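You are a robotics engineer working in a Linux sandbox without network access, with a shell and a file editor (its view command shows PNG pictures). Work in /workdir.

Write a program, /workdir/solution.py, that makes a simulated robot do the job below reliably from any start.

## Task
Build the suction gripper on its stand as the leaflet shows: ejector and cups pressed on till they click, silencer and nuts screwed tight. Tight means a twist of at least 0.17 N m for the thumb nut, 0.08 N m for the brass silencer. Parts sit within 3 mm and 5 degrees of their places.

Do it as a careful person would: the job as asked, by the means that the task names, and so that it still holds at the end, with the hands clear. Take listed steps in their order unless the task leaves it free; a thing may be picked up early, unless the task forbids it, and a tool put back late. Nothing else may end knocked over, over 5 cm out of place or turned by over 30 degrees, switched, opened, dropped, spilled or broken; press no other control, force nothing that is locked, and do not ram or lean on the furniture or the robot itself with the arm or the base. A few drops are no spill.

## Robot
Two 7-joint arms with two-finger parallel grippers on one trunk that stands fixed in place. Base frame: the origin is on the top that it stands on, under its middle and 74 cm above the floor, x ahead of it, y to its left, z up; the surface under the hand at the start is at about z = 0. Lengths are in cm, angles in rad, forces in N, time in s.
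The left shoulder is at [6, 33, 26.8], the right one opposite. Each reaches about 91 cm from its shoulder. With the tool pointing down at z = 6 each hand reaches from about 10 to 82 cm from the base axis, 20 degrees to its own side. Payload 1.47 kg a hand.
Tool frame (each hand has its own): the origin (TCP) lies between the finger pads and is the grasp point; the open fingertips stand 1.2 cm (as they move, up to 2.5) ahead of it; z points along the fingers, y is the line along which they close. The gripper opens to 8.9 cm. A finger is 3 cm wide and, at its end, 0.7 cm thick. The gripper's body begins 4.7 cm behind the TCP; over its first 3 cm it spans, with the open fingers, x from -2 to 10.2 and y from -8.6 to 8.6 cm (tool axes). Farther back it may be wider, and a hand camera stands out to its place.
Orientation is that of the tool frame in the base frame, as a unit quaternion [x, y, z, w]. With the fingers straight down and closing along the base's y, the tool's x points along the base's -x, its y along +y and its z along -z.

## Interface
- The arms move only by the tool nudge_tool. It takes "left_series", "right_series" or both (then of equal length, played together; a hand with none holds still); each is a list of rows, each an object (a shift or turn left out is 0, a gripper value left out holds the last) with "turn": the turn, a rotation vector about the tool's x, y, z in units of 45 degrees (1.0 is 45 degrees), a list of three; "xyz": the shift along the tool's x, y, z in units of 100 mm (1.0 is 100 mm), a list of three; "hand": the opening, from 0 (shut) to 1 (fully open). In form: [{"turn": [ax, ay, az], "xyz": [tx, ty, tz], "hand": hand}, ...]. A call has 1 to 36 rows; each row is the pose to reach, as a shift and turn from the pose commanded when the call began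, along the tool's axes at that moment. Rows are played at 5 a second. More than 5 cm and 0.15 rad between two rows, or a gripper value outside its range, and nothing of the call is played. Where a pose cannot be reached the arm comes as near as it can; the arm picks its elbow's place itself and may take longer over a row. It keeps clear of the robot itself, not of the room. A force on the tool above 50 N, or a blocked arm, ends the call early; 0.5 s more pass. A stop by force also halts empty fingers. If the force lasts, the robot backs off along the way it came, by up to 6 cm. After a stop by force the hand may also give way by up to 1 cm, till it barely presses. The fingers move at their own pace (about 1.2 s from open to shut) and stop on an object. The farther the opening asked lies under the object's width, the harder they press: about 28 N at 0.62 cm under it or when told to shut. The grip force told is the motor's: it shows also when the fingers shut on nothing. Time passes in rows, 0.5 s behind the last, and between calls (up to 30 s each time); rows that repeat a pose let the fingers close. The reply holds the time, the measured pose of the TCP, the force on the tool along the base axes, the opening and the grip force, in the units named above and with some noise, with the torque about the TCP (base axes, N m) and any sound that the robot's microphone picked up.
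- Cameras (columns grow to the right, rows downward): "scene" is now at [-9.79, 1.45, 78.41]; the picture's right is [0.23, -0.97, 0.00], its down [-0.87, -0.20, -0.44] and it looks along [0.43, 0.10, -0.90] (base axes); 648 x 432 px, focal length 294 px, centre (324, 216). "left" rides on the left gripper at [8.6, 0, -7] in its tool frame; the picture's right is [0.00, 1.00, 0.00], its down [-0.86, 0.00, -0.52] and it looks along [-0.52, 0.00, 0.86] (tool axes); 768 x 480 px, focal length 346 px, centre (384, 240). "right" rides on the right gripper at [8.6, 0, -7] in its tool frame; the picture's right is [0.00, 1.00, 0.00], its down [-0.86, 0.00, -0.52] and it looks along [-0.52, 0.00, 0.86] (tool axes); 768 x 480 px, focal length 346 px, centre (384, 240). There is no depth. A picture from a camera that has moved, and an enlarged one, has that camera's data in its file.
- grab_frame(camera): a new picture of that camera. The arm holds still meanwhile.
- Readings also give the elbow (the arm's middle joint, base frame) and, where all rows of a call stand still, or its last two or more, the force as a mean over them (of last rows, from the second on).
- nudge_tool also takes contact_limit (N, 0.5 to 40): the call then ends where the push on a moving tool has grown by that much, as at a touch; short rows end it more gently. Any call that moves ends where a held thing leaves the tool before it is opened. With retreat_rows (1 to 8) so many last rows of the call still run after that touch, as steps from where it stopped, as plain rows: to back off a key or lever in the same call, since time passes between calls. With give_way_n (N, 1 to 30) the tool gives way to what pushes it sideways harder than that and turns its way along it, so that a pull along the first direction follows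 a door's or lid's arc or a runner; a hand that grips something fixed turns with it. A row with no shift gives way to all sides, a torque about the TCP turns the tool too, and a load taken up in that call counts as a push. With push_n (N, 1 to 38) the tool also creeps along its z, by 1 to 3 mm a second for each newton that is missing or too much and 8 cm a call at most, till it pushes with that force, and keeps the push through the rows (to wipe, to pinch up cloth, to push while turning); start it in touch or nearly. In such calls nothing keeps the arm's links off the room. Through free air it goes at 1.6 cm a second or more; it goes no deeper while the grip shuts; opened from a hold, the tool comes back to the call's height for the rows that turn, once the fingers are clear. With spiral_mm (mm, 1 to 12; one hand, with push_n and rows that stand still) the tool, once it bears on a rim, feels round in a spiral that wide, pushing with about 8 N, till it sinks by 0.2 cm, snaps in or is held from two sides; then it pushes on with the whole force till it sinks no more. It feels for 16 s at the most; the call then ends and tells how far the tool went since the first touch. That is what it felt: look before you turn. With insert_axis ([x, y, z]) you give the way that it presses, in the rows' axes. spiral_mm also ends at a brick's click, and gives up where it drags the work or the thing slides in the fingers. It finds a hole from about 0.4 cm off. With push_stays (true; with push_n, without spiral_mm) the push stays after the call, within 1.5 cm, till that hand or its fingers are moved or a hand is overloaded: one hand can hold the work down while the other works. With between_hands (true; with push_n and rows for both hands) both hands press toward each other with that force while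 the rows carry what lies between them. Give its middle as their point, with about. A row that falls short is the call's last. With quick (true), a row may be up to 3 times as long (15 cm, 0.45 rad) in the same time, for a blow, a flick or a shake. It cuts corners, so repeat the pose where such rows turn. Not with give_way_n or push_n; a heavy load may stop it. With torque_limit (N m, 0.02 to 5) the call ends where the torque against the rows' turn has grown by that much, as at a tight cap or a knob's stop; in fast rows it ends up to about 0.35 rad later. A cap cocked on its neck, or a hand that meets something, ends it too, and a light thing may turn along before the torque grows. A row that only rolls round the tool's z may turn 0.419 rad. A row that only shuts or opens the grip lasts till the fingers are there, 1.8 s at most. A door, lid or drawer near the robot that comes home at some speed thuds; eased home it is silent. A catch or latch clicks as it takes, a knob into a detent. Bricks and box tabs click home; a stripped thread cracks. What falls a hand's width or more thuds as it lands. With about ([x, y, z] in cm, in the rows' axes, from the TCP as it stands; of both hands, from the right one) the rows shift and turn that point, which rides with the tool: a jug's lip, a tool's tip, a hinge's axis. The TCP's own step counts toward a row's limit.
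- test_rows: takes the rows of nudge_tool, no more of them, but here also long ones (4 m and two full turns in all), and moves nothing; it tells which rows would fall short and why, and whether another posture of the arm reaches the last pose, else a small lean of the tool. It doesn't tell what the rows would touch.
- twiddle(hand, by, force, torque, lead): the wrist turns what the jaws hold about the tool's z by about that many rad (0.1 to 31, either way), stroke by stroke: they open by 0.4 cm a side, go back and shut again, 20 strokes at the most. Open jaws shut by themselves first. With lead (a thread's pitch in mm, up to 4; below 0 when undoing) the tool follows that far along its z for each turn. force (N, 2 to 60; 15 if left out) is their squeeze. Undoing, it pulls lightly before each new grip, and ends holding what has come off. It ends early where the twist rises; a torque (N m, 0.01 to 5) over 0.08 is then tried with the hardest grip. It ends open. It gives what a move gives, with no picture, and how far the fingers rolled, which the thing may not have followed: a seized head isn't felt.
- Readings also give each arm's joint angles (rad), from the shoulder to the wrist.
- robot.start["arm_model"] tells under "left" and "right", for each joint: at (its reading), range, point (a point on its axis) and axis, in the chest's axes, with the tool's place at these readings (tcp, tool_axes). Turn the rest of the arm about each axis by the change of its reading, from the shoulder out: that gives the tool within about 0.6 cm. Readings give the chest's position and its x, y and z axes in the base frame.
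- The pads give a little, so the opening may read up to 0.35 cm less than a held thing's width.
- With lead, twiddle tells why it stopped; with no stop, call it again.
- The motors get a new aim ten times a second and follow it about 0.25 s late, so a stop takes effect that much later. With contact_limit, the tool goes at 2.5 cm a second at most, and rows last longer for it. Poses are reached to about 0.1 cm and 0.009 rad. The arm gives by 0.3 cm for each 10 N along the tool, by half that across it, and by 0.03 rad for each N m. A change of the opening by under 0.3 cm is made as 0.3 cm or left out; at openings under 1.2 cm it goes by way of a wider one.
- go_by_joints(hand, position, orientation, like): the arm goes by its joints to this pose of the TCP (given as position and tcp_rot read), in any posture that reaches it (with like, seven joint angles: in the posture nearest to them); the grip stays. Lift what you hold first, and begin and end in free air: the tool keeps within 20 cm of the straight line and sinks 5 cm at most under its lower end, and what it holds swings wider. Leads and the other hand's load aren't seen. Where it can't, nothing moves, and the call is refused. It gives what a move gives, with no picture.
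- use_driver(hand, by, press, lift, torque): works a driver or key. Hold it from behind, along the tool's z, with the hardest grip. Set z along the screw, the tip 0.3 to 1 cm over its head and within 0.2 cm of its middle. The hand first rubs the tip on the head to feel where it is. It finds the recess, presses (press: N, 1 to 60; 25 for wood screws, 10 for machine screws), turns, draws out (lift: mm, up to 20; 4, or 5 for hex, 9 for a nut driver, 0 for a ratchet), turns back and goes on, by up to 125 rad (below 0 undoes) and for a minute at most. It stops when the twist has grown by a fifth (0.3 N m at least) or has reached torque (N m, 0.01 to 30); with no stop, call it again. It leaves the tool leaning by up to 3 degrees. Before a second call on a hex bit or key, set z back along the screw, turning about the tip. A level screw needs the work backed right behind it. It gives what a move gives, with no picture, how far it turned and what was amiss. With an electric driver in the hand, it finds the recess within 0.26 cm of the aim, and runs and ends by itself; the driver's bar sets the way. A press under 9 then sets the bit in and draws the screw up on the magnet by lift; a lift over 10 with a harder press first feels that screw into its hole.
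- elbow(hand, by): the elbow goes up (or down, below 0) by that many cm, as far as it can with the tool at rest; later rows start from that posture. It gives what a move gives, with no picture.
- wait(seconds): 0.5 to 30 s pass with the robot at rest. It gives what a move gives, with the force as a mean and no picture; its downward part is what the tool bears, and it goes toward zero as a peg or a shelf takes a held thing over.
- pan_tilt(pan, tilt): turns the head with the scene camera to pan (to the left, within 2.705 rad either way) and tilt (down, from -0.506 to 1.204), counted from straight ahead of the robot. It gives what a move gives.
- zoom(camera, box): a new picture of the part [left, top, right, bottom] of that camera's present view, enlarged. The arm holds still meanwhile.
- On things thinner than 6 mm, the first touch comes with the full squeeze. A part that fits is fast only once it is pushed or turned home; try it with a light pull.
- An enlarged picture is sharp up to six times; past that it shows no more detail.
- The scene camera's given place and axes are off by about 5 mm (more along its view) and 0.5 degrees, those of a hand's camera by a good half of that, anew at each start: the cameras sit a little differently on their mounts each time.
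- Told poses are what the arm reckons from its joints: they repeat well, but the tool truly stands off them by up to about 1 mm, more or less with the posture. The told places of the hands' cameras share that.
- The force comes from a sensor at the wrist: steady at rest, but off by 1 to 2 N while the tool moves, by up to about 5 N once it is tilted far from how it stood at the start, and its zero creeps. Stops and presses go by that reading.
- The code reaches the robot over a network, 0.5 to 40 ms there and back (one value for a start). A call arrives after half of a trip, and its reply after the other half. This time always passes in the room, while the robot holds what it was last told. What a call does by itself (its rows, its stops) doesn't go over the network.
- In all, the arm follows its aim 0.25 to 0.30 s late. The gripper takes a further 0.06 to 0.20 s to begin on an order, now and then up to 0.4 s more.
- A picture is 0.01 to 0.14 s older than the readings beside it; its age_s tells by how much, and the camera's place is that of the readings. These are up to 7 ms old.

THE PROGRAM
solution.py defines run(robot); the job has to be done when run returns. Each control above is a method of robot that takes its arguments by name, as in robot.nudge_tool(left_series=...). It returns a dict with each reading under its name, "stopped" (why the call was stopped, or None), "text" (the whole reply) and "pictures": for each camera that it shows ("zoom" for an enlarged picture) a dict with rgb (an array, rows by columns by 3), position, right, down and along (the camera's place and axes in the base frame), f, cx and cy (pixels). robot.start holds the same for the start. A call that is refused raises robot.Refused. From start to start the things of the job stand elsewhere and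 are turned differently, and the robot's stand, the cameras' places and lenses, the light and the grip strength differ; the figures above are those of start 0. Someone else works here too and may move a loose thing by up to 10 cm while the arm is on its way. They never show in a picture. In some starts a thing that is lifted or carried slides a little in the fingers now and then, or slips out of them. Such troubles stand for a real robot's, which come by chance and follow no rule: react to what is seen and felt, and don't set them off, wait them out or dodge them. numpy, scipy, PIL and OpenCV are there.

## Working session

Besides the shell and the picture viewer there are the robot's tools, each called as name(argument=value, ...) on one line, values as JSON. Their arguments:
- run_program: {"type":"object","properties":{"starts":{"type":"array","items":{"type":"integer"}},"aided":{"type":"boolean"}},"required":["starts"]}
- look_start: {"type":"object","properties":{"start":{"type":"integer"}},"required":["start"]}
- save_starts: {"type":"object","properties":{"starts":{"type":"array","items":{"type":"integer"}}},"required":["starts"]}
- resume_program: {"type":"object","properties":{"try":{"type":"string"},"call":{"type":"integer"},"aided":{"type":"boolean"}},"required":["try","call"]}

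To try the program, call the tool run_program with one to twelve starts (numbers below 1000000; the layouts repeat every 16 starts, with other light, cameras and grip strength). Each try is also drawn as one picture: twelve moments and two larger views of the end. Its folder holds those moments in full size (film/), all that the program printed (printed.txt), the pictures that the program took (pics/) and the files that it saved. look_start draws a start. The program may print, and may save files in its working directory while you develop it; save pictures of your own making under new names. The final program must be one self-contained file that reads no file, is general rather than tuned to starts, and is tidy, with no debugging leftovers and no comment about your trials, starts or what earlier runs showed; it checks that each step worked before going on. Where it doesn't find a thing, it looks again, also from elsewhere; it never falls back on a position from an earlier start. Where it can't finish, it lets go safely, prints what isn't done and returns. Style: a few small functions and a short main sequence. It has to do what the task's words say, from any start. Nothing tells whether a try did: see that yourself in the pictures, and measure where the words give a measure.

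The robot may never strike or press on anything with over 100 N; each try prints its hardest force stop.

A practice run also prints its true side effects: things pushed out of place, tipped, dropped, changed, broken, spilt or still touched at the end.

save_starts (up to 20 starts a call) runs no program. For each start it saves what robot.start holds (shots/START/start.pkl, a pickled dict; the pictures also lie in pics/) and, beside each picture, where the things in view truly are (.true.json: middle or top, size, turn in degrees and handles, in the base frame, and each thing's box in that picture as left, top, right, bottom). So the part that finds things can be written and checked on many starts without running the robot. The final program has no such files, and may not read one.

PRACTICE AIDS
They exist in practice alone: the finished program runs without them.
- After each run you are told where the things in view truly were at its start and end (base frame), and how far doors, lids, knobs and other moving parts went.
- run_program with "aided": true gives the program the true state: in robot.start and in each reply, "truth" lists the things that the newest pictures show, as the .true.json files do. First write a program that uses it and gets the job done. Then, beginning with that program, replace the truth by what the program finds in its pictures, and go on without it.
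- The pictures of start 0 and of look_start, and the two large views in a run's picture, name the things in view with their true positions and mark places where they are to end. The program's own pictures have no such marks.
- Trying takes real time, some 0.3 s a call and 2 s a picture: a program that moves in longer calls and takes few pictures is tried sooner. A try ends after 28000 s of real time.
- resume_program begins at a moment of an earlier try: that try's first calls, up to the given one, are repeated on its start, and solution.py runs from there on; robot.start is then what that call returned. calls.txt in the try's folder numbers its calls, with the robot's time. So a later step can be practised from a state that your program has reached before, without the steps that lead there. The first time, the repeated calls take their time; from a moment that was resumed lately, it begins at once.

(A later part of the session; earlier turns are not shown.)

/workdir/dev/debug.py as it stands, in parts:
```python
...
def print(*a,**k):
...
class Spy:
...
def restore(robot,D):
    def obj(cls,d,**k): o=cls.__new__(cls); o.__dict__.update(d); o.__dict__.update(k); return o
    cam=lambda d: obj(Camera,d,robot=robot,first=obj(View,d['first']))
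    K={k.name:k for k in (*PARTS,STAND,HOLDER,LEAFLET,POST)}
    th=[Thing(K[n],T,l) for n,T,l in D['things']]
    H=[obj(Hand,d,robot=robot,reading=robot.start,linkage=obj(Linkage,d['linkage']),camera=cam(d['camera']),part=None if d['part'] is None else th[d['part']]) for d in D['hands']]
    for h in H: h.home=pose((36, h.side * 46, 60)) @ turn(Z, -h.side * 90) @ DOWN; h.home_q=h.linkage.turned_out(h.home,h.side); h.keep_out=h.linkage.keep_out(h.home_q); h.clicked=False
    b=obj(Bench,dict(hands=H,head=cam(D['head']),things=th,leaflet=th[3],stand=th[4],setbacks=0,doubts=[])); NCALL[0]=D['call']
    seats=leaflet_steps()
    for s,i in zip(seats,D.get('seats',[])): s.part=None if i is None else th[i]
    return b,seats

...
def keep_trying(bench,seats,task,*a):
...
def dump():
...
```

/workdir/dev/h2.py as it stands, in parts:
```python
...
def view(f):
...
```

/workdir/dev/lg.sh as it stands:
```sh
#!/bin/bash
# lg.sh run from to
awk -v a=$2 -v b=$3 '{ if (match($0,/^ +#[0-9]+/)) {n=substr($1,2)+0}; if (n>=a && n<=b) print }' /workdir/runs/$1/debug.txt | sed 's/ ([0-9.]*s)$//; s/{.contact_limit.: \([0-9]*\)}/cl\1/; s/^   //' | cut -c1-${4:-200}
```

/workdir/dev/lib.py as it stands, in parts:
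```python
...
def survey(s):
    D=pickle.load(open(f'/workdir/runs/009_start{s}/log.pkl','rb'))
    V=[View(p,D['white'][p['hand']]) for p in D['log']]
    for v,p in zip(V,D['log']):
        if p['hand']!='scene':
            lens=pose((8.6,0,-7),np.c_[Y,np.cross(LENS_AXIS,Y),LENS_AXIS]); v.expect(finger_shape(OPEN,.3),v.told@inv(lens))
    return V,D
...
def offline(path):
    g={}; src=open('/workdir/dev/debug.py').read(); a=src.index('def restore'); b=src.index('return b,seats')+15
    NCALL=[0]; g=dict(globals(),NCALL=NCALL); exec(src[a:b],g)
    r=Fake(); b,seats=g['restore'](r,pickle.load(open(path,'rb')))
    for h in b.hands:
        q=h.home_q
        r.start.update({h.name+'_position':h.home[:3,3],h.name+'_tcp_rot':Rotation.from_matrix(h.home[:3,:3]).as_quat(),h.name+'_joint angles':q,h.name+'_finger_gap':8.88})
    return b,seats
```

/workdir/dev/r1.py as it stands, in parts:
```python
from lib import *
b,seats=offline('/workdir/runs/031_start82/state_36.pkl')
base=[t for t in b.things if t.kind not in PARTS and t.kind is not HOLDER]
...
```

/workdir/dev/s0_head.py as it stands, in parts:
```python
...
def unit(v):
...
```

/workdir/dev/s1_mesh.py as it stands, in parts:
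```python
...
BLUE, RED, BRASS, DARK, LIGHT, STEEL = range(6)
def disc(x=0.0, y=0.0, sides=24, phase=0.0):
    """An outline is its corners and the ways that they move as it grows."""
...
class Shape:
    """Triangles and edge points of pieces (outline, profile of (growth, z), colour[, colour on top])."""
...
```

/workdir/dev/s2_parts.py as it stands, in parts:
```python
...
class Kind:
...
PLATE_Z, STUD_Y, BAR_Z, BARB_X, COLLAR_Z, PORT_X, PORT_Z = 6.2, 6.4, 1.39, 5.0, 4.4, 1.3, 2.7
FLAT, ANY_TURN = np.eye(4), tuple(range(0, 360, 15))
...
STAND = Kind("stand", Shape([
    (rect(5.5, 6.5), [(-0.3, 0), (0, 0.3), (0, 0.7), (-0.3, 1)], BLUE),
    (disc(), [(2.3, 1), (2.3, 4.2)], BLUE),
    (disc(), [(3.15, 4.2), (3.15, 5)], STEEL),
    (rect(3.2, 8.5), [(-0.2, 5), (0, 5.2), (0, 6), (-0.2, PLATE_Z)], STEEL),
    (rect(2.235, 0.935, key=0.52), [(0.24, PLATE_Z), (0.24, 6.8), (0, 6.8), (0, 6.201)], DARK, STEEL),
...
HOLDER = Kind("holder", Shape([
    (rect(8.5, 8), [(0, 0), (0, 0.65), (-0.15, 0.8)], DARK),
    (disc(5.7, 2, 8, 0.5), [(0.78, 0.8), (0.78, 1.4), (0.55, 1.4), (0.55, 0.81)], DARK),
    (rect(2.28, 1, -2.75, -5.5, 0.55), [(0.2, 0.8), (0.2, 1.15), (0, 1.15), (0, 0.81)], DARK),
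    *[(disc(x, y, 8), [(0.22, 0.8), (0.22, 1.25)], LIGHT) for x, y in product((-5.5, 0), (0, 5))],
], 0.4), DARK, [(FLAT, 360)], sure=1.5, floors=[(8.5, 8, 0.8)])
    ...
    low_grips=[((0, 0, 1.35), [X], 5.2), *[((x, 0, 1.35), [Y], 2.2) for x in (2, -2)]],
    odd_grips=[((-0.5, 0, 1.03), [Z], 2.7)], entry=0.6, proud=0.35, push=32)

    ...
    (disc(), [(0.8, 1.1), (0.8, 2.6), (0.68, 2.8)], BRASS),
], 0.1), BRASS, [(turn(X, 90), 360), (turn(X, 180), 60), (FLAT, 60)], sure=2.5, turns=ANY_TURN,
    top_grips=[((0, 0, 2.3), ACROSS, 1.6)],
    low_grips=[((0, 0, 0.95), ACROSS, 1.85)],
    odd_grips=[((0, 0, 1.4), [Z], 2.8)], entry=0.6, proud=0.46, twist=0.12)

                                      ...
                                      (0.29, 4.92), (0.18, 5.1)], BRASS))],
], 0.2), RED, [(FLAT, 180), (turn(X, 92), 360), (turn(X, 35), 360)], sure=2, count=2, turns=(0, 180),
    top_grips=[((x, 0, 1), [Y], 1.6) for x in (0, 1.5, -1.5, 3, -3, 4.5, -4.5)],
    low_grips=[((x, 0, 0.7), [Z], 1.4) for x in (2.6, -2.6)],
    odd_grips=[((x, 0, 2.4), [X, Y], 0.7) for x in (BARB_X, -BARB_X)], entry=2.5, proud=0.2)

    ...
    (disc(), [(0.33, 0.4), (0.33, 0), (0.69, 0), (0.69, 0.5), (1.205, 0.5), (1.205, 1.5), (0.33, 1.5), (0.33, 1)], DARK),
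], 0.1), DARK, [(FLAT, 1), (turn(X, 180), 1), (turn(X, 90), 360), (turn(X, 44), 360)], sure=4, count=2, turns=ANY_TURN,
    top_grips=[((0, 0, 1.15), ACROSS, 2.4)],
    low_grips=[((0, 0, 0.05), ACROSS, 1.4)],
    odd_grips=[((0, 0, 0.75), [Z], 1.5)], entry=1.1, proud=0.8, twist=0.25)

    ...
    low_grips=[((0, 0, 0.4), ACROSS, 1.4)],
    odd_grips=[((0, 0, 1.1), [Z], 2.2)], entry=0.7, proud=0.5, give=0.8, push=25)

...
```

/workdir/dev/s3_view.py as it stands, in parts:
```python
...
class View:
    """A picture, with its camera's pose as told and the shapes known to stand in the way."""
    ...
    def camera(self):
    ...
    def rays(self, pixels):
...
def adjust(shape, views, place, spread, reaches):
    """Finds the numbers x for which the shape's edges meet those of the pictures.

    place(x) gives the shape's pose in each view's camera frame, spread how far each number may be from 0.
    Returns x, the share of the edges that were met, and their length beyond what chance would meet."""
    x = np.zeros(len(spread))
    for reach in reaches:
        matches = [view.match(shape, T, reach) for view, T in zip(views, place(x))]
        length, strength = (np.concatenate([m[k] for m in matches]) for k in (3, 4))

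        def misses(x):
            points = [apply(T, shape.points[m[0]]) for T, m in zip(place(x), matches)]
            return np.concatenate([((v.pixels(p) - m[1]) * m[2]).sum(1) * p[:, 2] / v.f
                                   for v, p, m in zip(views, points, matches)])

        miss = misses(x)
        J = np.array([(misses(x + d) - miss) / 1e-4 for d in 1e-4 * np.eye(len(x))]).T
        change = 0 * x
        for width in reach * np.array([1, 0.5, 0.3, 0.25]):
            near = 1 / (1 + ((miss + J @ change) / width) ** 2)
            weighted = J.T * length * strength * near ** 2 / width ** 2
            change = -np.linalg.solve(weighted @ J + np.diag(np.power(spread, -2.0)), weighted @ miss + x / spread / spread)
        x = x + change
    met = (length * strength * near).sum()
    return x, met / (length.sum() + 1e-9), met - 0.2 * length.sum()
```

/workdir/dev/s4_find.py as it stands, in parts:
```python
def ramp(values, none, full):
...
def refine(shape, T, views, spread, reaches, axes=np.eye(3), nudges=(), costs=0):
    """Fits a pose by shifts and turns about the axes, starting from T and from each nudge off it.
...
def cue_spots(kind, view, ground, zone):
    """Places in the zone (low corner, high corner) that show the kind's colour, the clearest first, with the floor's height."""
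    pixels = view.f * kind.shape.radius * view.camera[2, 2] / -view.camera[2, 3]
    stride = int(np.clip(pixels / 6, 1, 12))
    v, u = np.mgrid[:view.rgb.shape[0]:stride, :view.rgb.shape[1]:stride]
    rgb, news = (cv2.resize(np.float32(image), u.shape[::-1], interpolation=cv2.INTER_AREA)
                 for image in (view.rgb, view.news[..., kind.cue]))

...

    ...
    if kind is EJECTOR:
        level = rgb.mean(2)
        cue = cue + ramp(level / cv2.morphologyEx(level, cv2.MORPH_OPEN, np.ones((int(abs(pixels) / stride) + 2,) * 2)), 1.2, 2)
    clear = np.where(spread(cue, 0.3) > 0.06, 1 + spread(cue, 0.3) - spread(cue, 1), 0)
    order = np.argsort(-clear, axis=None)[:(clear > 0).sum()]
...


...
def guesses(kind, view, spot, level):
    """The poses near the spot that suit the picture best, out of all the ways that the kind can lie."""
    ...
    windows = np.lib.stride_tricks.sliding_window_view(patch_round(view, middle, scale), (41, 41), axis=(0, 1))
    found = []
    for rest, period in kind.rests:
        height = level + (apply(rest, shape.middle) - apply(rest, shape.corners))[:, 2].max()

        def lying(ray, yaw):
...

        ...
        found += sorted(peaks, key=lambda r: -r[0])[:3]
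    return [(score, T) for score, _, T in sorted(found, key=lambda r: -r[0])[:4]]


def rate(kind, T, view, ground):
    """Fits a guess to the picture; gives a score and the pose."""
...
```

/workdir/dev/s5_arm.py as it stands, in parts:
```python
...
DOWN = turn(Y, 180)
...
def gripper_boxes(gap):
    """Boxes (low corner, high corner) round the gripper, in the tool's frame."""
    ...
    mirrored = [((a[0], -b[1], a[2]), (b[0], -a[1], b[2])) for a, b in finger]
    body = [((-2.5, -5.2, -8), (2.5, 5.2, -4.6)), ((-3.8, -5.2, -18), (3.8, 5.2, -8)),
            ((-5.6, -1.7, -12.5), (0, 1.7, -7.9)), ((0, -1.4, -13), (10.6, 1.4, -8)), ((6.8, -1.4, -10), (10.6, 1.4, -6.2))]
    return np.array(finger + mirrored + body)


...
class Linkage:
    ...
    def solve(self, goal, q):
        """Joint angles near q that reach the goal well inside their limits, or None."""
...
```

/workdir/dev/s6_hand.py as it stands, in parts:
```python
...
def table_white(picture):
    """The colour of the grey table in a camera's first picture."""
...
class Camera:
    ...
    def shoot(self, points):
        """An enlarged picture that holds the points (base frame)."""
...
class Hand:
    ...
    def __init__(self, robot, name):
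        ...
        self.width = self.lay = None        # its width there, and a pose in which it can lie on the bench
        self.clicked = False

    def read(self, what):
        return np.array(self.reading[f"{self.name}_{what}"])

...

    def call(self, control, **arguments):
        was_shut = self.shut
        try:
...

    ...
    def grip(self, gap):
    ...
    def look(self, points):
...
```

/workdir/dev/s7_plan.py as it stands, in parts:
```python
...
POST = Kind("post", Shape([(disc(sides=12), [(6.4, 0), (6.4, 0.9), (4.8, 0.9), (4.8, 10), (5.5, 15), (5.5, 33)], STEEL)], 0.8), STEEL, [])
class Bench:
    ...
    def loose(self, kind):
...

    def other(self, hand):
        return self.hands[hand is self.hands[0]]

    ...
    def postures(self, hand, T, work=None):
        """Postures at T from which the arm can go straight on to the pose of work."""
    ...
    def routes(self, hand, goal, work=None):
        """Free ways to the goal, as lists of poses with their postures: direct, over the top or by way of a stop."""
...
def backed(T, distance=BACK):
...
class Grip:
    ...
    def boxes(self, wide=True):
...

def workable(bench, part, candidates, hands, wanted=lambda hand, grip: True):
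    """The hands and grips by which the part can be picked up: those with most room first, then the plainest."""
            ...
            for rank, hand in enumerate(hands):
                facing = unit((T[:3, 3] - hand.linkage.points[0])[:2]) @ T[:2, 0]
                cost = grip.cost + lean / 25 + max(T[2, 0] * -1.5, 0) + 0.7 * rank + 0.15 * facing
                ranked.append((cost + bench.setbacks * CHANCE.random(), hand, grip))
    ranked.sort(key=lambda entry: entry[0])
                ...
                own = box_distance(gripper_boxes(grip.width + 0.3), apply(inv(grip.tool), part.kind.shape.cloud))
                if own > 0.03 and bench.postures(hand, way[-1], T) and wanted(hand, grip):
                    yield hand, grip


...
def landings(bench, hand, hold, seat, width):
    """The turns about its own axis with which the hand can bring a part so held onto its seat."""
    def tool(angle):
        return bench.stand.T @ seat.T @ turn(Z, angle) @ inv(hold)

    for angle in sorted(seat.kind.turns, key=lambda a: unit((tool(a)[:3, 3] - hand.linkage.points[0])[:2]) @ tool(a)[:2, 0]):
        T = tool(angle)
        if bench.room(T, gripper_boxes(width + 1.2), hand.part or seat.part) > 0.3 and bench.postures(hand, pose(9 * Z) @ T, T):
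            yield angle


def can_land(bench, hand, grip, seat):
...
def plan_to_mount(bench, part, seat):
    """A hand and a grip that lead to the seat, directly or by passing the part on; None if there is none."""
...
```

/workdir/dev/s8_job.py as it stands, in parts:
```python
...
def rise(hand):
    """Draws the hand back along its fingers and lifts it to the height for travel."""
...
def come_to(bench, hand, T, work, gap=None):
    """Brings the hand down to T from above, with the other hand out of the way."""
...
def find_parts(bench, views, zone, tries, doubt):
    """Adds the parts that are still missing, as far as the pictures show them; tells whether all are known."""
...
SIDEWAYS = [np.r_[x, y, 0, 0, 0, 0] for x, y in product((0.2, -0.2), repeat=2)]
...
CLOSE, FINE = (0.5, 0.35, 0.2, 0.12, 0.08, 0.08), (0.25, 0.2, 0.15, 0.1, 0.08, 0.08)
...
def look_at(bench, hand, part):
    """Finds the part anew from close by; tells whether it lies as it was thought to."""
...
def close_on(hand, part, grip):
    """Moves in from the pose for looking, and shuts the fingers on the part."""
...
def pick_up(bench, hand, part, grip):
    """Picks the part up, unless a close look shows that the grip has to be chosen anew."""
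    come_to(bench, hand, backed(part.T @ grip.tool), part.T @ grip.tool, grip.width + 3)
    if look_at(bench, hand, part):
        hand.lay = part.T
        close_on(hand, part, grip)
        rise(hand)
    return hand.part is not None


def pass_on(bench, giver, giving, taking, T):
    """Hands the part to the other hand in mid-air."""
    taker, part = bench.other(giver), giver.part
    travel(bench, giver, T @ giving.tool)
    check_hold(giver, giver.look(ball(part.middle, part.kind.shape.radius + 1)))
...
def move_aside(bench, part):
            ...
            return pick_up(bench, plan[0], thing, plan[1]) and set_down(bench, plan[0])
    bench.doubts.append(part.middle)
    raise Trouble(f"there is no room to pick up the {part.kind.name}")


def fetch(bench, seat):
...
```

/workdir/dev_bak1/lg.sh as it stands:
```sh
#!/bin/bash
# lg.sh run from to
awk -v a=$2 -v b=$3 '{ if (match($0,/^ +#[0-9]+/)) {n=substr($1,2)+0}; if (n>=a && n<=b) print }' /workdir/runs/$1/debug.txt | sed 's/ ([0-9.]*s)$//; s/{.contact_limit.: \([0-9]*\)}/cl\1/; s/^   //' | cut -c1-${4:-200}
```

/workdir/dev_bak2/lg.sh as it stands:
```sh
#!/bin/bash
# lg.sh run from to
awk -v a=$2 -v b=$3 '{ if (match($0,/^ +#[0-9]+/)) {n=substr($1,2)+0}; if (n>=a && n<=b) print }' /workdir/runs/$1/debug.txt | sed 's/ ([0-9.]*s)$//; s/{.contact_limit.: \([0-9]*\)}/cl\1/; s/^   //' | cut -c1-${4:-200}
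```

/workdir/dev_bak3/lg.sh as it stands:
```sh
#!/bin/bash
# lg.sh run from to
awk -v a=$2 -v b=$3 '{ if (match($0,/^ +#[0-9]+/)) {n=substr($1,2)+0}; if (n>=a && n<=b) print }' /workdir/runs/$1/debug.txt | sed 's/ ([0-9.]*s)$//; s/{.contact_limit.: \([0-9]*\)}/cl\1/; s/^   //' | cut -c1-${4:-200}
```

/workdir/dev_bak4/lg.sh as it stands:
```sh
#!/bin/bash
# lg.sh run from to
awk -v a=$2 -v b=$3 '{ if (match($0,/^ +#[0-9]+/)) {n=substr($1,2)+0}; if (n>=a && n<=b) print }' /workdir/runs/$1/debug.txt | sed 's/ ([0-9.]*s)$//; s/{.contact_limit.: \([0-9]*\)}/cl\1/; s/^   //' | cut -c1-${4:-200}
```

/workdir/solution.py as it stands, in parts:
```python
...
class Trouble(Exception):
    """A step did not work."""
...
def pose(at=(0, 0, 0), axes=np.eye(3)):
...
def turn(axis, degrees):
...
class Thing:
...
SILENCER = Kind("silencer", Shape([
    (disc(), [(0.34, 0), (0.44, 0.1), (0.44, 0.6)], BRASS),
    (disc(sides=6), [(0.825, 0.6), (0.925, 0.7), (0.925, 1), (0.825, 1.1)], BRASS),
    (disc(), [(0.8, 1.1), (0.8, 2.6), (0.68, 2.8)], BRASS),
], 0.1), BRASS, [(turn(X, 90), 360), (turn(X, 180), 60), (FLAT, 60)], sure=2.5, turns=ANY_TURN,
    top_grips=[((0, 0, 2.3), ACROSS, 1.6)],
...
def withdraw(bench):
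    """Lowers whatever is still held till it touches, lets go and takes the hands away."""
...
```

```bash
cd /workdir/dev; ./lg.sh 037_start92 104 118 260 | cut -c1-260;  ./lg.sh 037_start92 150 160 260 | cut -c1-260 | grep -v ^find
```

```text
#104 264s nudge r  p[35.97, -46.0, 59.96] F[0.0, 0.1, 0.3] gap 6.4/0.1  
#106 266s nudge r  p[36.05, -46.04, 60.06] F[-0.1, 0.3, 0.0] gap 6.4/0.0  
find: silencer 3.2 [ -3.  -27.8   0.8] t90
#107 297s go_by r  p[-9.37, -29.28, 28.58] F[-0.1, -0.3, 0.0] gap 6.4/0.0  
#108 298s go_by r  p[-9.33, -29.33, 18.6] F[-0.2, -0.4, -0.2] gap 6.4/0.1  
#109 303s nudge r cl8 p[-9.32, -29.34, 8.21] F[-0.2, -0.3, -0.1] gap 4.58/0.1  
find: silencer 6.4 [ -2.9 -27.8   0.8] t90; 0.1 [ -5.7 -28.6   1.4] t0
look_at: True [ -1.55 -27.55   0.81] yaw -78.4 tilt 90.2 pic 17
#111 305s nudge r  p[-8.05, -28.84, 6.81] F[-0.3, -0.2, 0.1] gap 2.42/0.1  
#112 307s nudge r cl5 p[-5.79, -28.35, 4.6] F[-0.4, -0.3, 0.1] gap 2.42/0.1  right hand out of reach, approached as far as the arm can: row 3 (row 3: the arm would meet the robot's body; short by 1.9 cm and 0.0 rad)
#113 308s nudge r  p[-5.8, -28.35, 4.6] F[-0.6, 0.1, -0.1] gap 0.0/22.7  
#114 310s nudge r  p[-5.8, -28.35, 4.6] F[-0.5, 0.0, 0.0] gap 2.42/0.1  
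#115 312s nudge r  p[-9.42, -29.17, 8.22] F[-0.4, -0.1, 0.1] gap 2.42/0.1  
Setback: the fingers missed the silencer.
#116 314s nudge r  p[-14.29, -30.12, 13.11] F[-0.1, -0.3, -0.1] gap 2.42/0.1  
#117 316s nudge r  p[-14.3, -30.18, 18.71] F[-0.1, -0.2, -0.1] gap 2.42/0.1  
#118 317s go_by r  p[-14.32, -30.19, 28.72] F[-0.2, 0.0, 0.2] gap 2.42/0.1  
#150 414s go_by r  p[-8.03, -28.95, 28.59] F[-0.2, 0.1, 0.3] gap 2.42/0.1  
#151 415s go_by r  p[-7.99, -28.91, 18.64] F[-0.2, -0.1, 0.1] gap 2.42/0.0  
#152 420s nudge r cl8 p[-8.17, -29.04, 8.2] F[-0.4, 0.0, -0.1] gap 4.87/0.1  
look_at: True [ -1.52 -27.57   0.81] yaw -78.4 tilt 90.2 pic 35
#154 423s nudge r  p[-6.57, -28.56, 6.79] F[0.0, -0.3, 0.2] gap 2.69/0.1  
#155 424s nudge r cl5 p[-5.98, -28.44, 6.15] F[-0.2, -0.4, 0.2] gap 2.69/0.1  right hand out of reach, approached as far as the arm can: row 1 (row 1: the arm would meet the robot's body; short by 1.5 cm and 0.0 rad)
#156 425s nudge r  p[-5.98, -28.43, 6.16] F[-0.2, -0.3, -0.1] gap 0.0/22.5  
#157 427s nudge r  p[-5.98, -28.43, 6.15] F[-0.4, -0.3, 0.2] gap 2.69/0.0  
#158 428s nudge r  p[-8.02, -28.89, 8.24] F[0.0, -0.1, 0.0] gap 2.69/0.1  
Setback: the fingers missed the silencer.
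#159 430s nudge r  p[-12.88, -29.84, 13.13] F[-0.1, -0.2, 0.2] gap 2.69/0.1  
#160 432s nudge r  p[-12.88, -29.88, 18.61] F[-0.2, -0.1, 0.1] gap 2.69/0.1  
```

```bash
cd /workdir/dev; python3 - <<'E'
def rep(f,old,new):
    s=open(f).read(); assert s.count(old)==1,(f,old,s.count(old)); open(f,'w').write(s.replace(old,new))
rep('s6_hand.py','''        self.clicked = False

    def read''','''        self.clicked = False
        self.failures = []                  # poses at which it did not get hold of a part

    def read''')
rep('s6_hand.py','''    def call(self, control, **arguments):''','''    def failed_at(self, T):
        return any((np.abs(T - failure)[:3] < (0.4, 0.4, 0.4, 3)).all() for failure in self.failures)

    def call(self, control, **arguments):''')
rep('s7_plan.py',"if own > 0.03 and bench.postures(hand, way[-1], T) and wanted(hand, grip):","if own > 0.03 and not hand.failed_at(T) and bench.postures(hand, way[-1], T) and wanted(hand, grip):")
rep('s8_job.py','''    come_to(bench, hand, backed(part.T @ grip.tool), part.T @ grip.tool, grip.width + 3)
    if look_at(bench, hand, part):
        hand.lay = part.T
        close_on(hand, part, grip)
        rise(hand)
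    return hand.part is not None
''','''    try:
        come_to(bench, hand, backed(part.T @ grip.tool), part.T @ grip.tool, grip.width + 3)
        if not look_at(bench, hand, part):
            return False
        hand.lay = part.T
        close_on(hand, part, grip)
    except Trouble:
        hand.failures.append(part.T @ grip.tool)
        raise
    rise(hand)
    return True
''')
rep('s8_job.py','''    bench.doubts.append(part.middle)
    raise Trouble(f"there is no room to pick''','''    bench.doubts.append(part.middle)
    for hand in bench.hands:
        hand.failures.clear()
    raise Trouble(f"there is no room to pick''')
rep('debug.py',"h.clicked=False","h.clicked=False; h.failures=[]")
E
cat > xb.py <<'E'

def run(robot):
    robot=Spy(robot)
    try:
        bench,seats=restore(robot,pickle.load(open('/workdir/runs/035_start92/state_65.pkl','rb'))); BENCH[0]=bench; NCALL[0]=75
        globals()['TRIES']=8
        part=bench.loose(SILENCER)[0]; part.T=pose((-1.55,-27.55,0.81))@turn(Z,-78.4)@turn(X,90)
        globals()['survey']=lambda b:None
        with suppress(Trouble): keep_trying(bench,seats,mount,seats[1])
        withdraw(bench)
    finally: dump()
E
cat s[0-9]_*.py debug.py xb.py > ../solution.py; python3 - <<'E'
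import sys; sys.path.insert(0,'/workdir/dev')
from lib import *
p=Thing(SILENCER,pose((-1.55,-27.55,0.81))@turn(Z,-78.4)@turn(X,90)); print(p.middle)
E
```

```text
[ -2.92 -27.83   0.81]
```

resume_program(try="035_start92", call=75)

```text
start 92: the program ran to its end; ended at 292 s after 14 calls; force stops 0; side effects: none; picture: runs/038_start92/film.png
truly, at the start (base frame, cm): cup arm middle [20.9, 8.8, 2.6], turned -11.0 degrees; cup arm middle [49.9, 33.6, 2.6], turned 75.0 degrees; thumb nut middle [40.3, 30.2, 0.8], turned -157.0 degrees; suction cup middle [29.7, -5.8, 1.1], turned -120.0 degrees; suction cup middle [33.0, 16.7, 1.1], turned -9.0 degrees; thumb nut middle [34.3, 29.1, 0.8], turned -60.0 degrees; suction cup middle [26.4, -26.7, 1.1], turned -84.0 degrees; suction cup middle [50.3, -26.2, 1.1], turned -26.0 degrees; vacuum ejector middle [20.8, -15.5, 1.1], turned 124.0 degrees; brass silencer middle [47.5, 0.4, 0.8], turned -149.0 degrees; cup holder middle [37.0, -17.5, 0.7], turned -90.0 degrees; leaflet middle [65.8, 4.9, 13.3], turned -86.0 degrees
truly, at the end (base frame, cm): cup arm middle [20.9, 8.8, 2.6], turned -11.0 degrees; cup arm middle [49.9, 33.6, 2.6], turned 75.0 degrees; thumb nut middle [40.3, 30.2, 0.8], turned -157.0 degrees; suction cup middle [29.7, -5.8, 1.1], turned -120.0 degrees; suction cup middle [33.0, 16.7, 1.1], turned -9.0 degrees; thumb nut middle [34.3, 29.1, 0.8], turned -60.0 degrees; suction cup middle [26.4, -26.7, 1.1], turned -84.0 degrees; suction cup middle [50.3, -26.2, 1.1], turned -26.0 degrees; vacuum ejector middle [35.0, 5.0, 7.6], turned -90.0 degrees; brass silencer middle [-2.9, -27.8, 0.8], turned 101.0 degrees
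#85 Setback: the fingers missed the silencer.
#85 Setback: there is no room to pick up the silencer.
#85 Setback: there is no room to pick up the silencer.
#85 Setback: there is no room to pick up the silencer.
#85 Setback: there is no room to pick up the silencer.
#85 Setback: there is no room to pick up the silencer.
#85 Setback: there is no room to pick up the silencer.
#85 Setback: there is no room to pick up the silencer.
```

```bash
cd /workdir/dev; cat > build.py <<'E'
import glob,re,ast,sys
src='\n\n\n'.join(open(f).read().strip('\n') for f in sorted(glob.glob('/workdir/dev/s[0-9]_*.py')))+'\n'
open('/workdir/solution.py','w').write(src)
tree=ast.parse(src)
names=[n.name for n in ast.walk(tree) if isinstance(n,(ast.FunctionDef,ast.ClassDef))]
names+=[t.id for n in tree.body if isinstance(n,ast.Assign) for x in n.targets for t in ast.walk(x) if isinstance(t,ast.Name)]
names+=[a.asname or a.name for n in tree.body if isinstance(n,(ast.Import,ast.ImportFrom)) for a in n.names]
names+=[n.attr for n in ast.walk(tree) if isinstance(n,ast.Attribute) and isinstance(n.ctx,ast.Store)]
names+=[n.target.id for n in ast.walk(tree) if isinstance(n,ast.AnnAssign)]
print('unused',[n for n in set(names) if len(re.findall(r'\b'+n+r'\b',src))<2])
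for f in ast.walk(tree):
    if isinstance(f,ast.FunctionDef):
        st={n.id for n in ast.walk(f) if isinstance(n,ast.Name) and isinstance(n.ctx,ast.Store)}|{a.arg for a in f.args.args}
        ld={n.id for n in ast.walk(f) if isinstance(n,ast.Name) and isinstance(n.ctx,ast.Load)}
        if st-ld-{'_','self'}: print('unused local',f.name,st-ld)
        if f.end_lineno-f.lineno>24: print('long',f.name,f.end_lineno-f.lineno)
L=src.split('\n'); print(len(L),'lines')
for i,l in enumerate(L):
    if len(l)>int(sys.argv[1] if sys.argv[1:] else 130): print(i+1,len(l),l.strip())
E
python3 build.py 125
```

```text
unused ['run']
long guesses 25
1565 lines
473 128 x, share, surplus = adjust(shape, views, lambda x: [inv(v.camera) @ moved(x) for v in views], np.array(spread), reaches)
495 128 """Places in the zone (low corner, high corner) that show the kind's colour, the clearest first, with the floor's height."""
508 128 cue = cue + ramp(level / cv2.morphologyEx(level, cv2.MORPH_OPEN, np.ones((int(abs(pixels) / stride) + 2,) * 2)), 1.2, 2)
524 128 return cv2.warpAffine(image, np.c_[scale * np.eye(2), 50 - scale * middle], (101, 101), borderMode=cv2.BORDER_REPLICATE)
566 127 T = refine(shape, T, [view], (1, 1, 0.02, lean, lean, 0.2), np.geomspace(max(fine, 0.12 * shape.radius + 0.1), fine, 5))[0]
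592 139 found += [(*rate(kind, T, view, ground), view) for score, T in guesses(kind, view, spot, level) if score > 0.5 * kind.sure]
655 128 for point, axis, R in zip(self.points, self.axes, Rotation.from_rotvec(self.axes * (q - self.at)[:, None]).as_matrix()):
717 134 rgb = (rgb[:rows // 3] if picture["position"][0] > 0 else rgb[rows // 3:2 * rows // 3, columns // 4:-columns // 4]).reshape(-1, 3)
858 138 POST = Kind("post", Shape([(disc(sides=12), [(6.4, 0), (6.4, 0.9), (4.8, 0.9), (4.8, 10), (5.5, 15), (5.5, 33)], STEEL)], 0.8), STEEL, [])
1016 129 if all(min(bench.room(W, grip.boxes()) for W in way) > 2.5 and bench.postures(hand, *way) for hand, grip, *way in stops):
1027 128 if bench.room(T, gripper_boxes(width + 1.2), hand.part or seat.part) > 0.3 and bench.postures(hand, pose(9 * Z) @ T, T):
1138 132 views = [bench.head.shoot([(x, y + shift, 0) for x in (front, back) for y in (-22, 22)]) for shift in (30 - side, 0, side - 30)]
1197 128 found = [(score, sum(np.linalg.norm(part.middle - place) < 2 for place in bench.doubts), part) for score, part in found]
1233 127 bench.stand.T = max((refine(STAND.shape, bench.stand.T @ key, near, (0.1, 0.1, 0.003, 3e-4, 3e-4, 0.01), (0.2, 0.15, 0.15))
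1324 132 seen = refine(part.kind.shape, part.T @ giver.squash, [view], (0.3, 0.3, 0.04, 0.02, 0.02, 0.02), CLOSE, view.camera[:3, :3])[0]
1400 133 seen, share, _ = refine(host.kind.shape, bench.stand.T @ T, [view], (0.3, 0.3, 0.03, 0.001, 0.001, 0.02), CLOSE, nudges=SIDEWAYS)
```

```bash
cd /workdir/dev; awk 'length>120 && length<=125 {print FILENAME": "$0}' s[0-9]_*.py
```

```text
s2_parts.py: ], 0.12), DARK, [(turn(axis, a), 360) for axis, a in ((X, 90), (X, -90), (X, 0), (Y, 90), (Y, -90), (Y, -168))], sure=3.5,
s2_parts.py:     (disc(), [(0.33, 0.4), (0.33, 0), (0.69, 0), (0.69, 0.5), (1.205, 0.5), (1.205, 1.5), (0.33, 1.5), (0.33, 1)], DARK),
s2_parts.py: ], 0.1), BLUE, [(FLAT, 1), (turn(X, 180), 1), (turn(X, 88), 360), (turn(X, 70), 360)], sure=2.2, count=4, turns=ANY_TURN,
s3_view.py:             change = -np.linalg.solve(weighted @ J + np.diag(np.power(spread, -2.0)), weighted @ miss + x / spread / spread)
s4_find.py:             rated.append((score.max(), yaw, lying(view.camera[:3, :3] @ view.rays((middle + shift / scale)[None])[0], yaw)))
s5_arm.py:             ((-5.6, -1.7, -12.5), (0, 1.7, -7.9)), ((0, -1.4, -13), (10.6, 1.4, -8)), ((6.8, -1.4, -10), (10.6, 1.4, -6.2))]
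s5_arm.py:             q = np.clip(q + change / max(1, np.abs(change).max() / 0.5), self.limits[:, 0] + 0.15, self.limits[:, 1] - 0.15)
s5_arm.py:         seeds = [np.array([swing, -0.2, 0, 2.0, roll, 1.3, spin]) for roll, spin in product((0, 1.2, -1.2), (0, 2.2, -2.2))]
s7_plan.py:                 stops.insert(int(lift and hand.T[2, 3] < 40), (pose(via) @ DOWN, hand.linkage.postures(pose(via) @ DOWN)[0]))
s7_plan.py:     for angle in sorted(seat.kind.turns, key=lambda a: unit((tool(a)[:3, 3] - hand.linkage.points[0])[:2]) @ tool(a)[:2, 0]):
s7_plan.py:     takings = {hand: [taking for taking in takings if can_land(bench, bench.other(hand), taking, seat)] for hand in hands}
s8_job.py:     return views + [hand.look([(x, hand.side * y, 0) for x in (front, back) for y in (0, side)]) for hand in bench.hands]
s8_job.py:     """Fits the stand's pose (six numbers) and the camera's seat (six more) to the pictures, till enough edges are met."""
s8_job.py:     """Finds the holder and all loose parts anew: from afar, if need be from round the stand, and last in the outskirts."""
s8_job.py:     score, T = max([rate(kind, part.T, view, bench.ground), *[(s, thing.T) for s, thing in found]], key=lambda pair: pair[0])
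```

```bash
cd /workdir/dev; cp -r /workdir/dev /workdir/dev_bak5; python3 - <<'E'
def rep(f,old,new):
    s=open(f).read(); assert s.count(old)==1,(f,old,s.count(old)); open(f,'w').write(s.replace(old,new))
f='s2_parts.py'
rep(f,"(Y, -90), (Y, -168))], sure=3.5,\n    top_grips","(Y, -90), (Y, -168))],\n    top_grips")
rep(f,"odd_grips=[((-0.5, 0, 1.03), [Z], 2.7)], entry=0.6","odd_grips=[((-0.5, 0, 1.03), [Z], 2.7)], sure=3.5, entry=0.6")
rep(f,"(0.69, 0.5), (1.205, 0.5), (1.205, 1.5), (0.33, 1.5), (0.33, 1)], DARK),","(0.69, 0.5), (1.205, 0.5), (1.205, 1.5), (0.33, 1.5),\n              (0.33, 1)], DARK),")
rep(f,"(turn(X, 70), 360)], sure=2.2, count=4, turns=ANY_TURN,\n","(turn(X, 70), 360)], count=4, turns=ANY_TURN,\n")
rep(f,"odd_grips=[((0, 0, 1.1), [Z], 2.2)], entry=0.7","odd_grips=[((0, 0, 1.1), [Z], 2.2)], sure=2.2, entry=0.7")
rep(f,"(turn(X, 44), 360)], sure=4, count=2, turns=ANY_TURN,\n","(turn(X, 44), 360)], count=2, turns=ANY_TURN,\n")
rep(f,"odd_grips=[((0, 0, 0.75), [Z], 1.5)], entry=1.1","odd_grips=[((0, 0, 0.75), [Z], 1.5)], sure=4, entry=1.1")
rep(f,"(FLAT, 60)], sure=2.5, turns=ANY_TURN,\n","(FLAT, 60)], turns=ANY_TURN,\n")
rep(f,"odd_grips=[((0, 0, 1.4), [Z], 2.8)], entry=0.6","odd_grips=[((0, 0, 1.4), [Z], 2.8)], sure=2.5, entry=0.6")
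rep(f,"(turn(X, 35), 360)], sure=2, count=2, turns=(0, 180),\n","(turn(X, 35), 360)], count=2, turns=(0, 180),\n")
rep(f,"for x in (BARB_X, -BARB_X)], entry=2.5","for x in (BARB_X, -BARB_X)], sure=2, entry=2.5")
f='s3_view.py'
rep(f,"            change = -np.linalg.solve(weighted @ J + np.diag(np.power(spread, -2.0)), weighted @ miss + x / spread / spread)\n",
      "            change = -np.linalg.solve(weighted @ J + np.diag(stiffness), weighted @ miss + stiffness * x)\n")
rep(f,"    x = np.zeros(len(spread))\n","    x, stiffness = np.zeros(len(spread)), np.power(spread, -2.0)\n")
f='s4_find.py'
rep(f,"for v in views], np.array(spread), reaches)","for v in views], spread, reaches)")
rep(f,'''"""Places in the zone (low corner, high corner) that show the kind's colour, the clearest first, with the floor's height."""''',
      '''"""Places in the zone (two corners) that show the kind's colour, the clearest first, with the floor's height."""''')
rep(f,'''        level = rgb.mean(2)
        cue = cue + ramp(level / cv2.morphologyEx(level, cv2.MORPH_OPEN, np.ones((int(abs(pixels) / stride) + 2,) * 2)), 1.2, 2)
''','''        light, window = rgb.mean(2), np.ones((int(abs(pixels) / stride) + 2,) * 2)
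        cue = cue + ramp(light / cv2.morphologyEx(light, cv2.MORPH_OPEN, window), 1.2, 2)
''')
rep(f,"        return cv2.warpAffine(image, np.c_[scale * np.eye(2), 50 - scale * middle], (101, 101), borderMode=cv2.BORDER_REPLICATE)\n",
      "        warp = np.c_[scale * np.eye(2), 50 - scale * middle]\n        return cv2.warpAffine(image, warp, (101, 101), borderMode=cv2.BORDER_REPLICATE)\n")
rep(f,"            rated.append((score.max(), yaw, lying(view.camera[:3, :3] @ view.rays((middle + shift / scale)[None])[0], yaw)))\n",
      "            ray = view.camera[:3, :3] @ view.rays((middle + shift / scale)[None])[0]\n            rated.append((score.max(), lying(ray, yaw)))\n")
rep(f,"    return [(score, T) for score, _, T in sorted(found, key=lambda r: -r[0])[:4]]\n","    return sorted(found, key=lambda r: -r[0])[:4]\n")
rep(f,"    T = refine(shape, T, [view], (1, 1, 0.02, lean, lean, 0.2), np.geomspace(max(fine, 0.12 * shape.radius + 0.1), fine, 5))[0]\n",
      "    reaches = np.geomspace(max(fine, 0.12 * shape.radius + 0.1), fine, 5)\n    T = refine(shape, T, [view], (1, 1, 0.02, lean, lean, 0.2), reaches)[0]\n")
rep(f,"                found += [(*rate(kind, T, view, ground), view) for score, T in guesses(kind, view, spot, level) if score > 0.5 * kind.sure]\n",
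      "                likely = [T for score, T in guesses(kind, view, spot, level) if score > 0.5 * kind.sure]\n                found += [(*rate(kind, T, view, ground), view) for T in likely]\n")
f='s5_arm.py'
rep(f,"((-3.8, -5.2, -18), (3.8, 5.2, -8)),\n            ((-5.6, -1.7, -12.5), (0, 1.7, -7.9)), ((0, -1.4, -13), (10.6, 1.4, -8)), ((6.8, -1.4, -10), (10.6, 1.4, -6.2))]\n    return np.array(finger + mirrored + body)",
      "((-3.8, -5.2, -18), (3.8, 5.2, -8)),\n            ((-5.6, -1.7, -12.5), (0, 1.7, -7.9))]\n    camera = [((0, -1.4, -13), (10.6, 1.4, -8)), ((6.8, -1.4, -10), (10.6, 1.4, -6.2))]\n    return np.array(finger + mirrored + body + camera)")
rep(f,"        for point, axis, R in zip(self.points, self.axes, Rotation.from_rotvec(self.axes * (q - self.at)[:, None]).as_matrix()):\n",
      "        turns = Rotation.from_rotvec(self.axes * (q - self.at)[:, None]).as_matrix()\n        for point, axis, R in zip(self.points, self.axes, turns):\n")
rep(f,"            q = np.clip(q + change / max(1, np.abs(change).max() / 0.5), self.limits[:, 0] + 0.15, self.limits[:, 1] - 0.15)\n",
      "            q = np.clip(q + change / max(1, np.abs(change).max() / 0.5), *(self.limits + (0.15, -0.15)).T)\n")
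rep(f,"        seeds = [np.array([swing, -0.2, 0, 2.0, roll, 1.3, spin]) for roll, spin in product((0, 1.2, -1.2), (0, 2.2, -2.2))]\n        found = []\n        for q in (self.solve(goal, seed) for seed in seeds):\n",
      "        found = []\n        for roll, spin in product((0, 1.2, -1.2), (0, 2.2, -2.2)):\n            q = self.solve(goal, np.array([swing, -0.2, 0, 2.0, roll, 1.3, spin]))\n")
f='s6_hand.py'
rep(f,'''    rgb = (rgb[:rows // 3] if picture["position"][0] > 0 else rgb[rows // 3:2 * rows // 3, columns // 4:-columns // 4]).reshape(-1, 3)
''','''    top, middle = rgb[:rows // 3], rgb[rows // 3:2 * rows // 3, columns // 4:-columns // 4]
    rgb = (top if picture["position"][0] > 0 else middle).reshape(-1, 3)
''')
f='s7_plan.py'
rep(f,'''POST = Kind("post", Shape([(disc(sides=12), [(6.4, 0), (6.4, 0.9), (4.8, 0.9), (4.8, 10), (5.5, 15), (5.5, 33)], STEEL)], 0.8), STEEL, [])''',
      '''POST = Kind("post of the robot", Shape([
    (disc(sides=12), [(6.4, 0), (6.4, 0.9), (4.8, 0.9), (4.8, 10), (5.5, 15), (5.5, 33)], STEEL),
], 0.8), STEEL, [])''')
rep(f,"                stops.insert(int(lift and hand.T[2, 3] < 40), (pose(via) @ DOWN, hand.linkage.postures(pose(via) @ DOWN)[0]))\n",
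      "                halt = pose(via) @ DOWN\n                stops.insert(int(lift and hand.T[2, 3] < 40), (halt, hand.linkage.postures(halt)[0]))\n")
rep(f,"        if all(min(bench.room(W, grip.boxes()) for W in way) > 2.5 and bench.postures(hand, *way) for hand, grip, *way in stops):\n",
      "        if all(min(bench.room(W, grip.boxes()) for W in way) > 2.5 and bench.postures(hand, *way)\n               for hand, grip, *way in stops):\n")
rep(f,'''    def tool(angle):
        return bench.stand.T @ seat.T @ turn(Z, angle) @ inv(hold)

    for angle in sorted(seat.kind.turns, key=lambda a: unit((tool(a)[:3, 3] - hand.linkage.points[0])[:2]) @ tool(a)[:2, 0]):
        T = tool(angle)
        if bench.room(T, gripper_boxes(width + 1.2), hand.part or seat.part) > 0.3 and bench.postures(hand, pose(9 * Z) @ T, T):
            yield angle
''','''    tools = [(angle, bench.stand.T @ seat.T @ turn(Z, angle) @ inv(hold)) for angle in seat.kind.turns]
    for angle, T in sorted(tools, key=lambda pair: facing(hand, pair[1])):
        room = bench.room(T, gripper_boxes(width + 1.2), hand.part or seat.part)
        if room > 0.3 and bench.postures(hand, pose(9 * Z) @ T, T):
            yield angle
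''')
rep(f,'''                facing = unit((T[:3, 3] - hand.linkage.points[0])[:2]) @ T[:2, 0]
                cost = grip.cost + lean / 25 + max(T[2, 0] * -1.5, 0) + 0.7 * rank + 0.15 * facing
''','''                cost = grip.cost + lean / 25 + max(T[2, 0] * -1.5, 0) + 0.7 * rank + 0.15 * facing(hand, T)
''')
rep(f,'''def workable(''','''def facing(hand, T):
    """-1 where the hand's camera is on its shoulder's side, 1 where it is on the far side."""
    return unit((T[:3, 3] - hand.linkage.points[0])[:2]) @ T[:2, 0]


def workable(''')
rep(f,"    takings = {hand: [taking for taking in takings if can_land(bench, bench.other(hand), taking, seat)] for hand in hands}\n",
      "    takings = {hand: [grip for grip in takings if can_land(bench, bench.other(hand), grip, seat)] for hand in hands}\n")
f='s8_job.py'
rep(f,'''    views = [bench.head.shoot([(x, y + shift, 0) for x in (front, back) for y in (-22, 22)]) for shift in (30 - side, 0, side - 30)]
    return views + [hand.look([(x, hand.side * y, 0) for x in (front, back) for y in (0, side)]) for hand in bench.hands]
''','''    views = [bench.head.shoot([*product((front, back), (y - 22, y + 22), [0])]) for y in (30 - side, 0, side - 30)]
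    return views + [hand.look([*product((front, back), (0, hand.side * side), [0])]) for hand in bench.hands]
''')
rep(f,'''"""Fits the stand's pose (six numbers) and the camera's seat (six more) to the pictures, till enough edges are met."""''',
      '''"""Fits the stand's pose (six numbers) and the camera's seat (six more) till enough edges are met."""''')
rep(f,'''"""Finds the holder and all loose parts anew: from afar, if need be from round the stand, and last in the outskirts."""''',
      '''"""Finds the holder and the loose parts anew: from afar, if need be round the stand, and last in the outskirts."""''')
rep(f,'''        found = [(score, sum(np.linalg.norm(part.middle - place) < 2 for place in bench.doubts), part) for score, part in found]
''','''        found = [(score, bench.doubts_about(part), part) for score, part in found]
''')
rep('s7_plan.py','''    def other(self, hand):''','''    def doubts_about(self, part):
        return sum(np.linalg.norm(part.middle - place) < 2 for place in self.doubts)

    def other(self, hand):''')
rep(f,'''    bench.stand.T = max((refine(STAND.shape, bench.stand.T @ key, near, (0.1, 0.1, 0.003, 3e-4, 3e-4, 0.01), (0.2, 0.15, 0.15))
                         for key in (FLAT, turn(Z, 180))), key=lambda fit: fit[2])[0]
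''','''    fits = [refine(STAND.shape, bench.stand.T @ key, near, (0.1, 0.1, 0.003, 3e-4, 3e-4, 0.01), (0.2, 0.15, 0.15))
            for key in (FLAT, turn(Z, 180))]
    bench.stand.T = max(fits, key=lambda fit: fit[2])[0]
''')
rep(f,"    score, T = max([rate(kind, part.T, view, bench.ground), *[(s, thing.T) for s, thing in found]], key=lambda pair: pair[0])\n",
      "    fits = [rate(kind, part.T, view, bench.ground), *[(score, thing.T) for score, thing in found]]\n    score, T = max(fits, key=lambda fit: fit[0])\n")
rep(f,"    seen = refine(part.kind.shape, part.T @ giver.squash, [view], (0.3, 0.3, 0.04, 0.02, 0.02, 0.02), CLOSE, view.camera[:3, :3])[0]\n",
      "    seen = refine(part.kind.shape, part.T @ giver.squash, [view], (0.3, 0.3, 0.04, 0.02, 0.02, 0.02),\n                  CLOSE, view.camera[:3, :3])[0]\n")
rep('s9_mount.py',"    seen, share, _ = refine(host.kind.shape, bench.stand.T @ T, [view], (0.3, 0.3, 0.03, 0.001, 0.001, 0.02), CLOSE, nudges=SIDEWAYS)\n",
      "    seen, share, _ = refine(host.kind.shape, bench.stand.T @ T, [view], (0.3, 0.3, 0.03, 0.001, 0.001, 0.02),\n                            CLOSE, nudges=SIDEWAYS)\n")
E
sed -i 's/"""Places in the zone (two corners)/"""Places in the zone (two corners)/' s4_find.py
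python3 build.py 120
```

```text
unused ['run']
long guesses 26
1586 lines
```

```bash
cd /workdir/dev; cat > eq.py <<'E'
import sys,hashlib
src=open('/workdir/dev/lib.py').read().replace('/workdir/dev/s[0-9]_',sys.argv[1]+'/s[0-9]_')
exec(src)
d='/workdir/runs/035_start94'
D=pickle.load(open(d+'/state_36.pkl','rb')); 
if POST.name!='post':
    D['things']=[(POST.name if n=='post' else n,T,l) for n,T,l in D['things']]
pickle.dump(D,open('/tmp/st%s.pkl'%sys.argv[2],'wb'))
b,seats=offline('/tmp/st%s.pkl'%sys.argv[2]); L=pickle.load(open(d+'/log.pkl','rb'))
cams={c.name:c for c in (b.head,*[h.camera for h in b.hands])}
for s in (seats[0],seats[1],seats[2],seats[4],seats[6]):
    p=plan_to_mount(b,b.loose(s.kind)[0],s); print(s.kind.name,p and (len(p),p[0].name,p[1].tool.ravel()[:12],p[-1].ravel()[:12] if len(p)>2 else ''))
print([len(list(b.routes(h,pose((30,0,30))@DOWN))) for h in b.hands], b.hands[0].home_q)
b.things=[t for t in b.things if not t.loose or t.kind is HOLDER]
V=[View(L[i],cams[L[i]['hand']].white,cams[L[i]['hand']].mount) for i in range(1,4)]
print(find_parts(b,V,[(1,-52,0),(63,58,5)],3,2),[t.middle for t in b.parts])
P=pickle.load(open('/workdir/shots/3/start.pkl','rb'))['pictures']; print([table_white(p) for p in P.values()])
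E
(OMP_NUM_THREADS=1 timeout 500 python3 eq.py /workdir/dev_bak5 a > /tmp/a.txt 2>&1 &  OMP_NUM_THREADS=1 timeout 500 python3 eq.py /workdir/dev b > /tmp/b.txt 2>&1; wait); diff /tmp/a.txt /tmp/b.txt && echo same; cut -c1-200 /tmp/b.txt
```

```text
same
ejector (4, 'right', array([ 0.  ,  1.  ,  0.  ,  0.  , -0.26,  0.  ,  0.97, -1.8 ,  0.97,  0.  ,  0.26,  1.59]), array([ 1.  ,  0.  ,  0.  , 34.  ,  0.  ,  0.61,  0.79,  0.  ,  0.  , -0.79,  0.61, 30
silencer (4, 'left', array([-0.  , -1.  , -0.  ,  0.  , -0.  ,  0.  , -1.  ,  1.95,  1.  ,  0.  , -0.  , -0.3 ]), array([ 1.  , -0.  ,  0.  , 34.  ,  0.  ,  0.71, -0.71,  0.  ,  0.  ,  0.71,  0.71, 30
cup arm (2, 'left', array([-1. ,  0. ,  0. ,  0. ,  0. ,  1. ,  0. ,  0. ,  0. ,  0. , -1. ,  3.1]), '')
thumb nut (2, 'left', array([-0.97,  0.26,  0.  ,  0.  ,  0.26,  0.97,  0.  ,  0.  ,  0.  ,  0.  , -1.  ,  3.24]), '')
suction cup (2, 'right', array([-0.87, -0.5 ,  0.  ,  0.  , -0.5 ,  0.87,  0.  ,  0.  ,  0.  ,  0.  , -1.  ,  3.8 ]), '')
[12, 12] [-1.77 -0.08  1.22  0.87  0.1   2.3   1.08]
True [array([33.83, 23.41,  2.57]), array([38.71, 18.27,  2.57]), array([ 41.05, -22.82,   1.9 ]), array([27.64,  6.85,  1.1 ]), array([23.57, -7.55,  1.1 ]), array([ 49.04, -22.41,   1.1 ]), array([3
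[array([165., 164., 152.]), array([152., 151., 143.]), array([132., 134., 127.])]
```

```bash
cd /workdir; grep -n -i "debug\|chaos\|pickle\|open(\|truth" solution.py; md5sum solution.py; cp solution.py /workdir/final_candidate_1.py; wc -l solution.py
```

```text
4a7e39227f9ee0fcf451b1f3b1af09d4  solution.py
1585 solution.py
```

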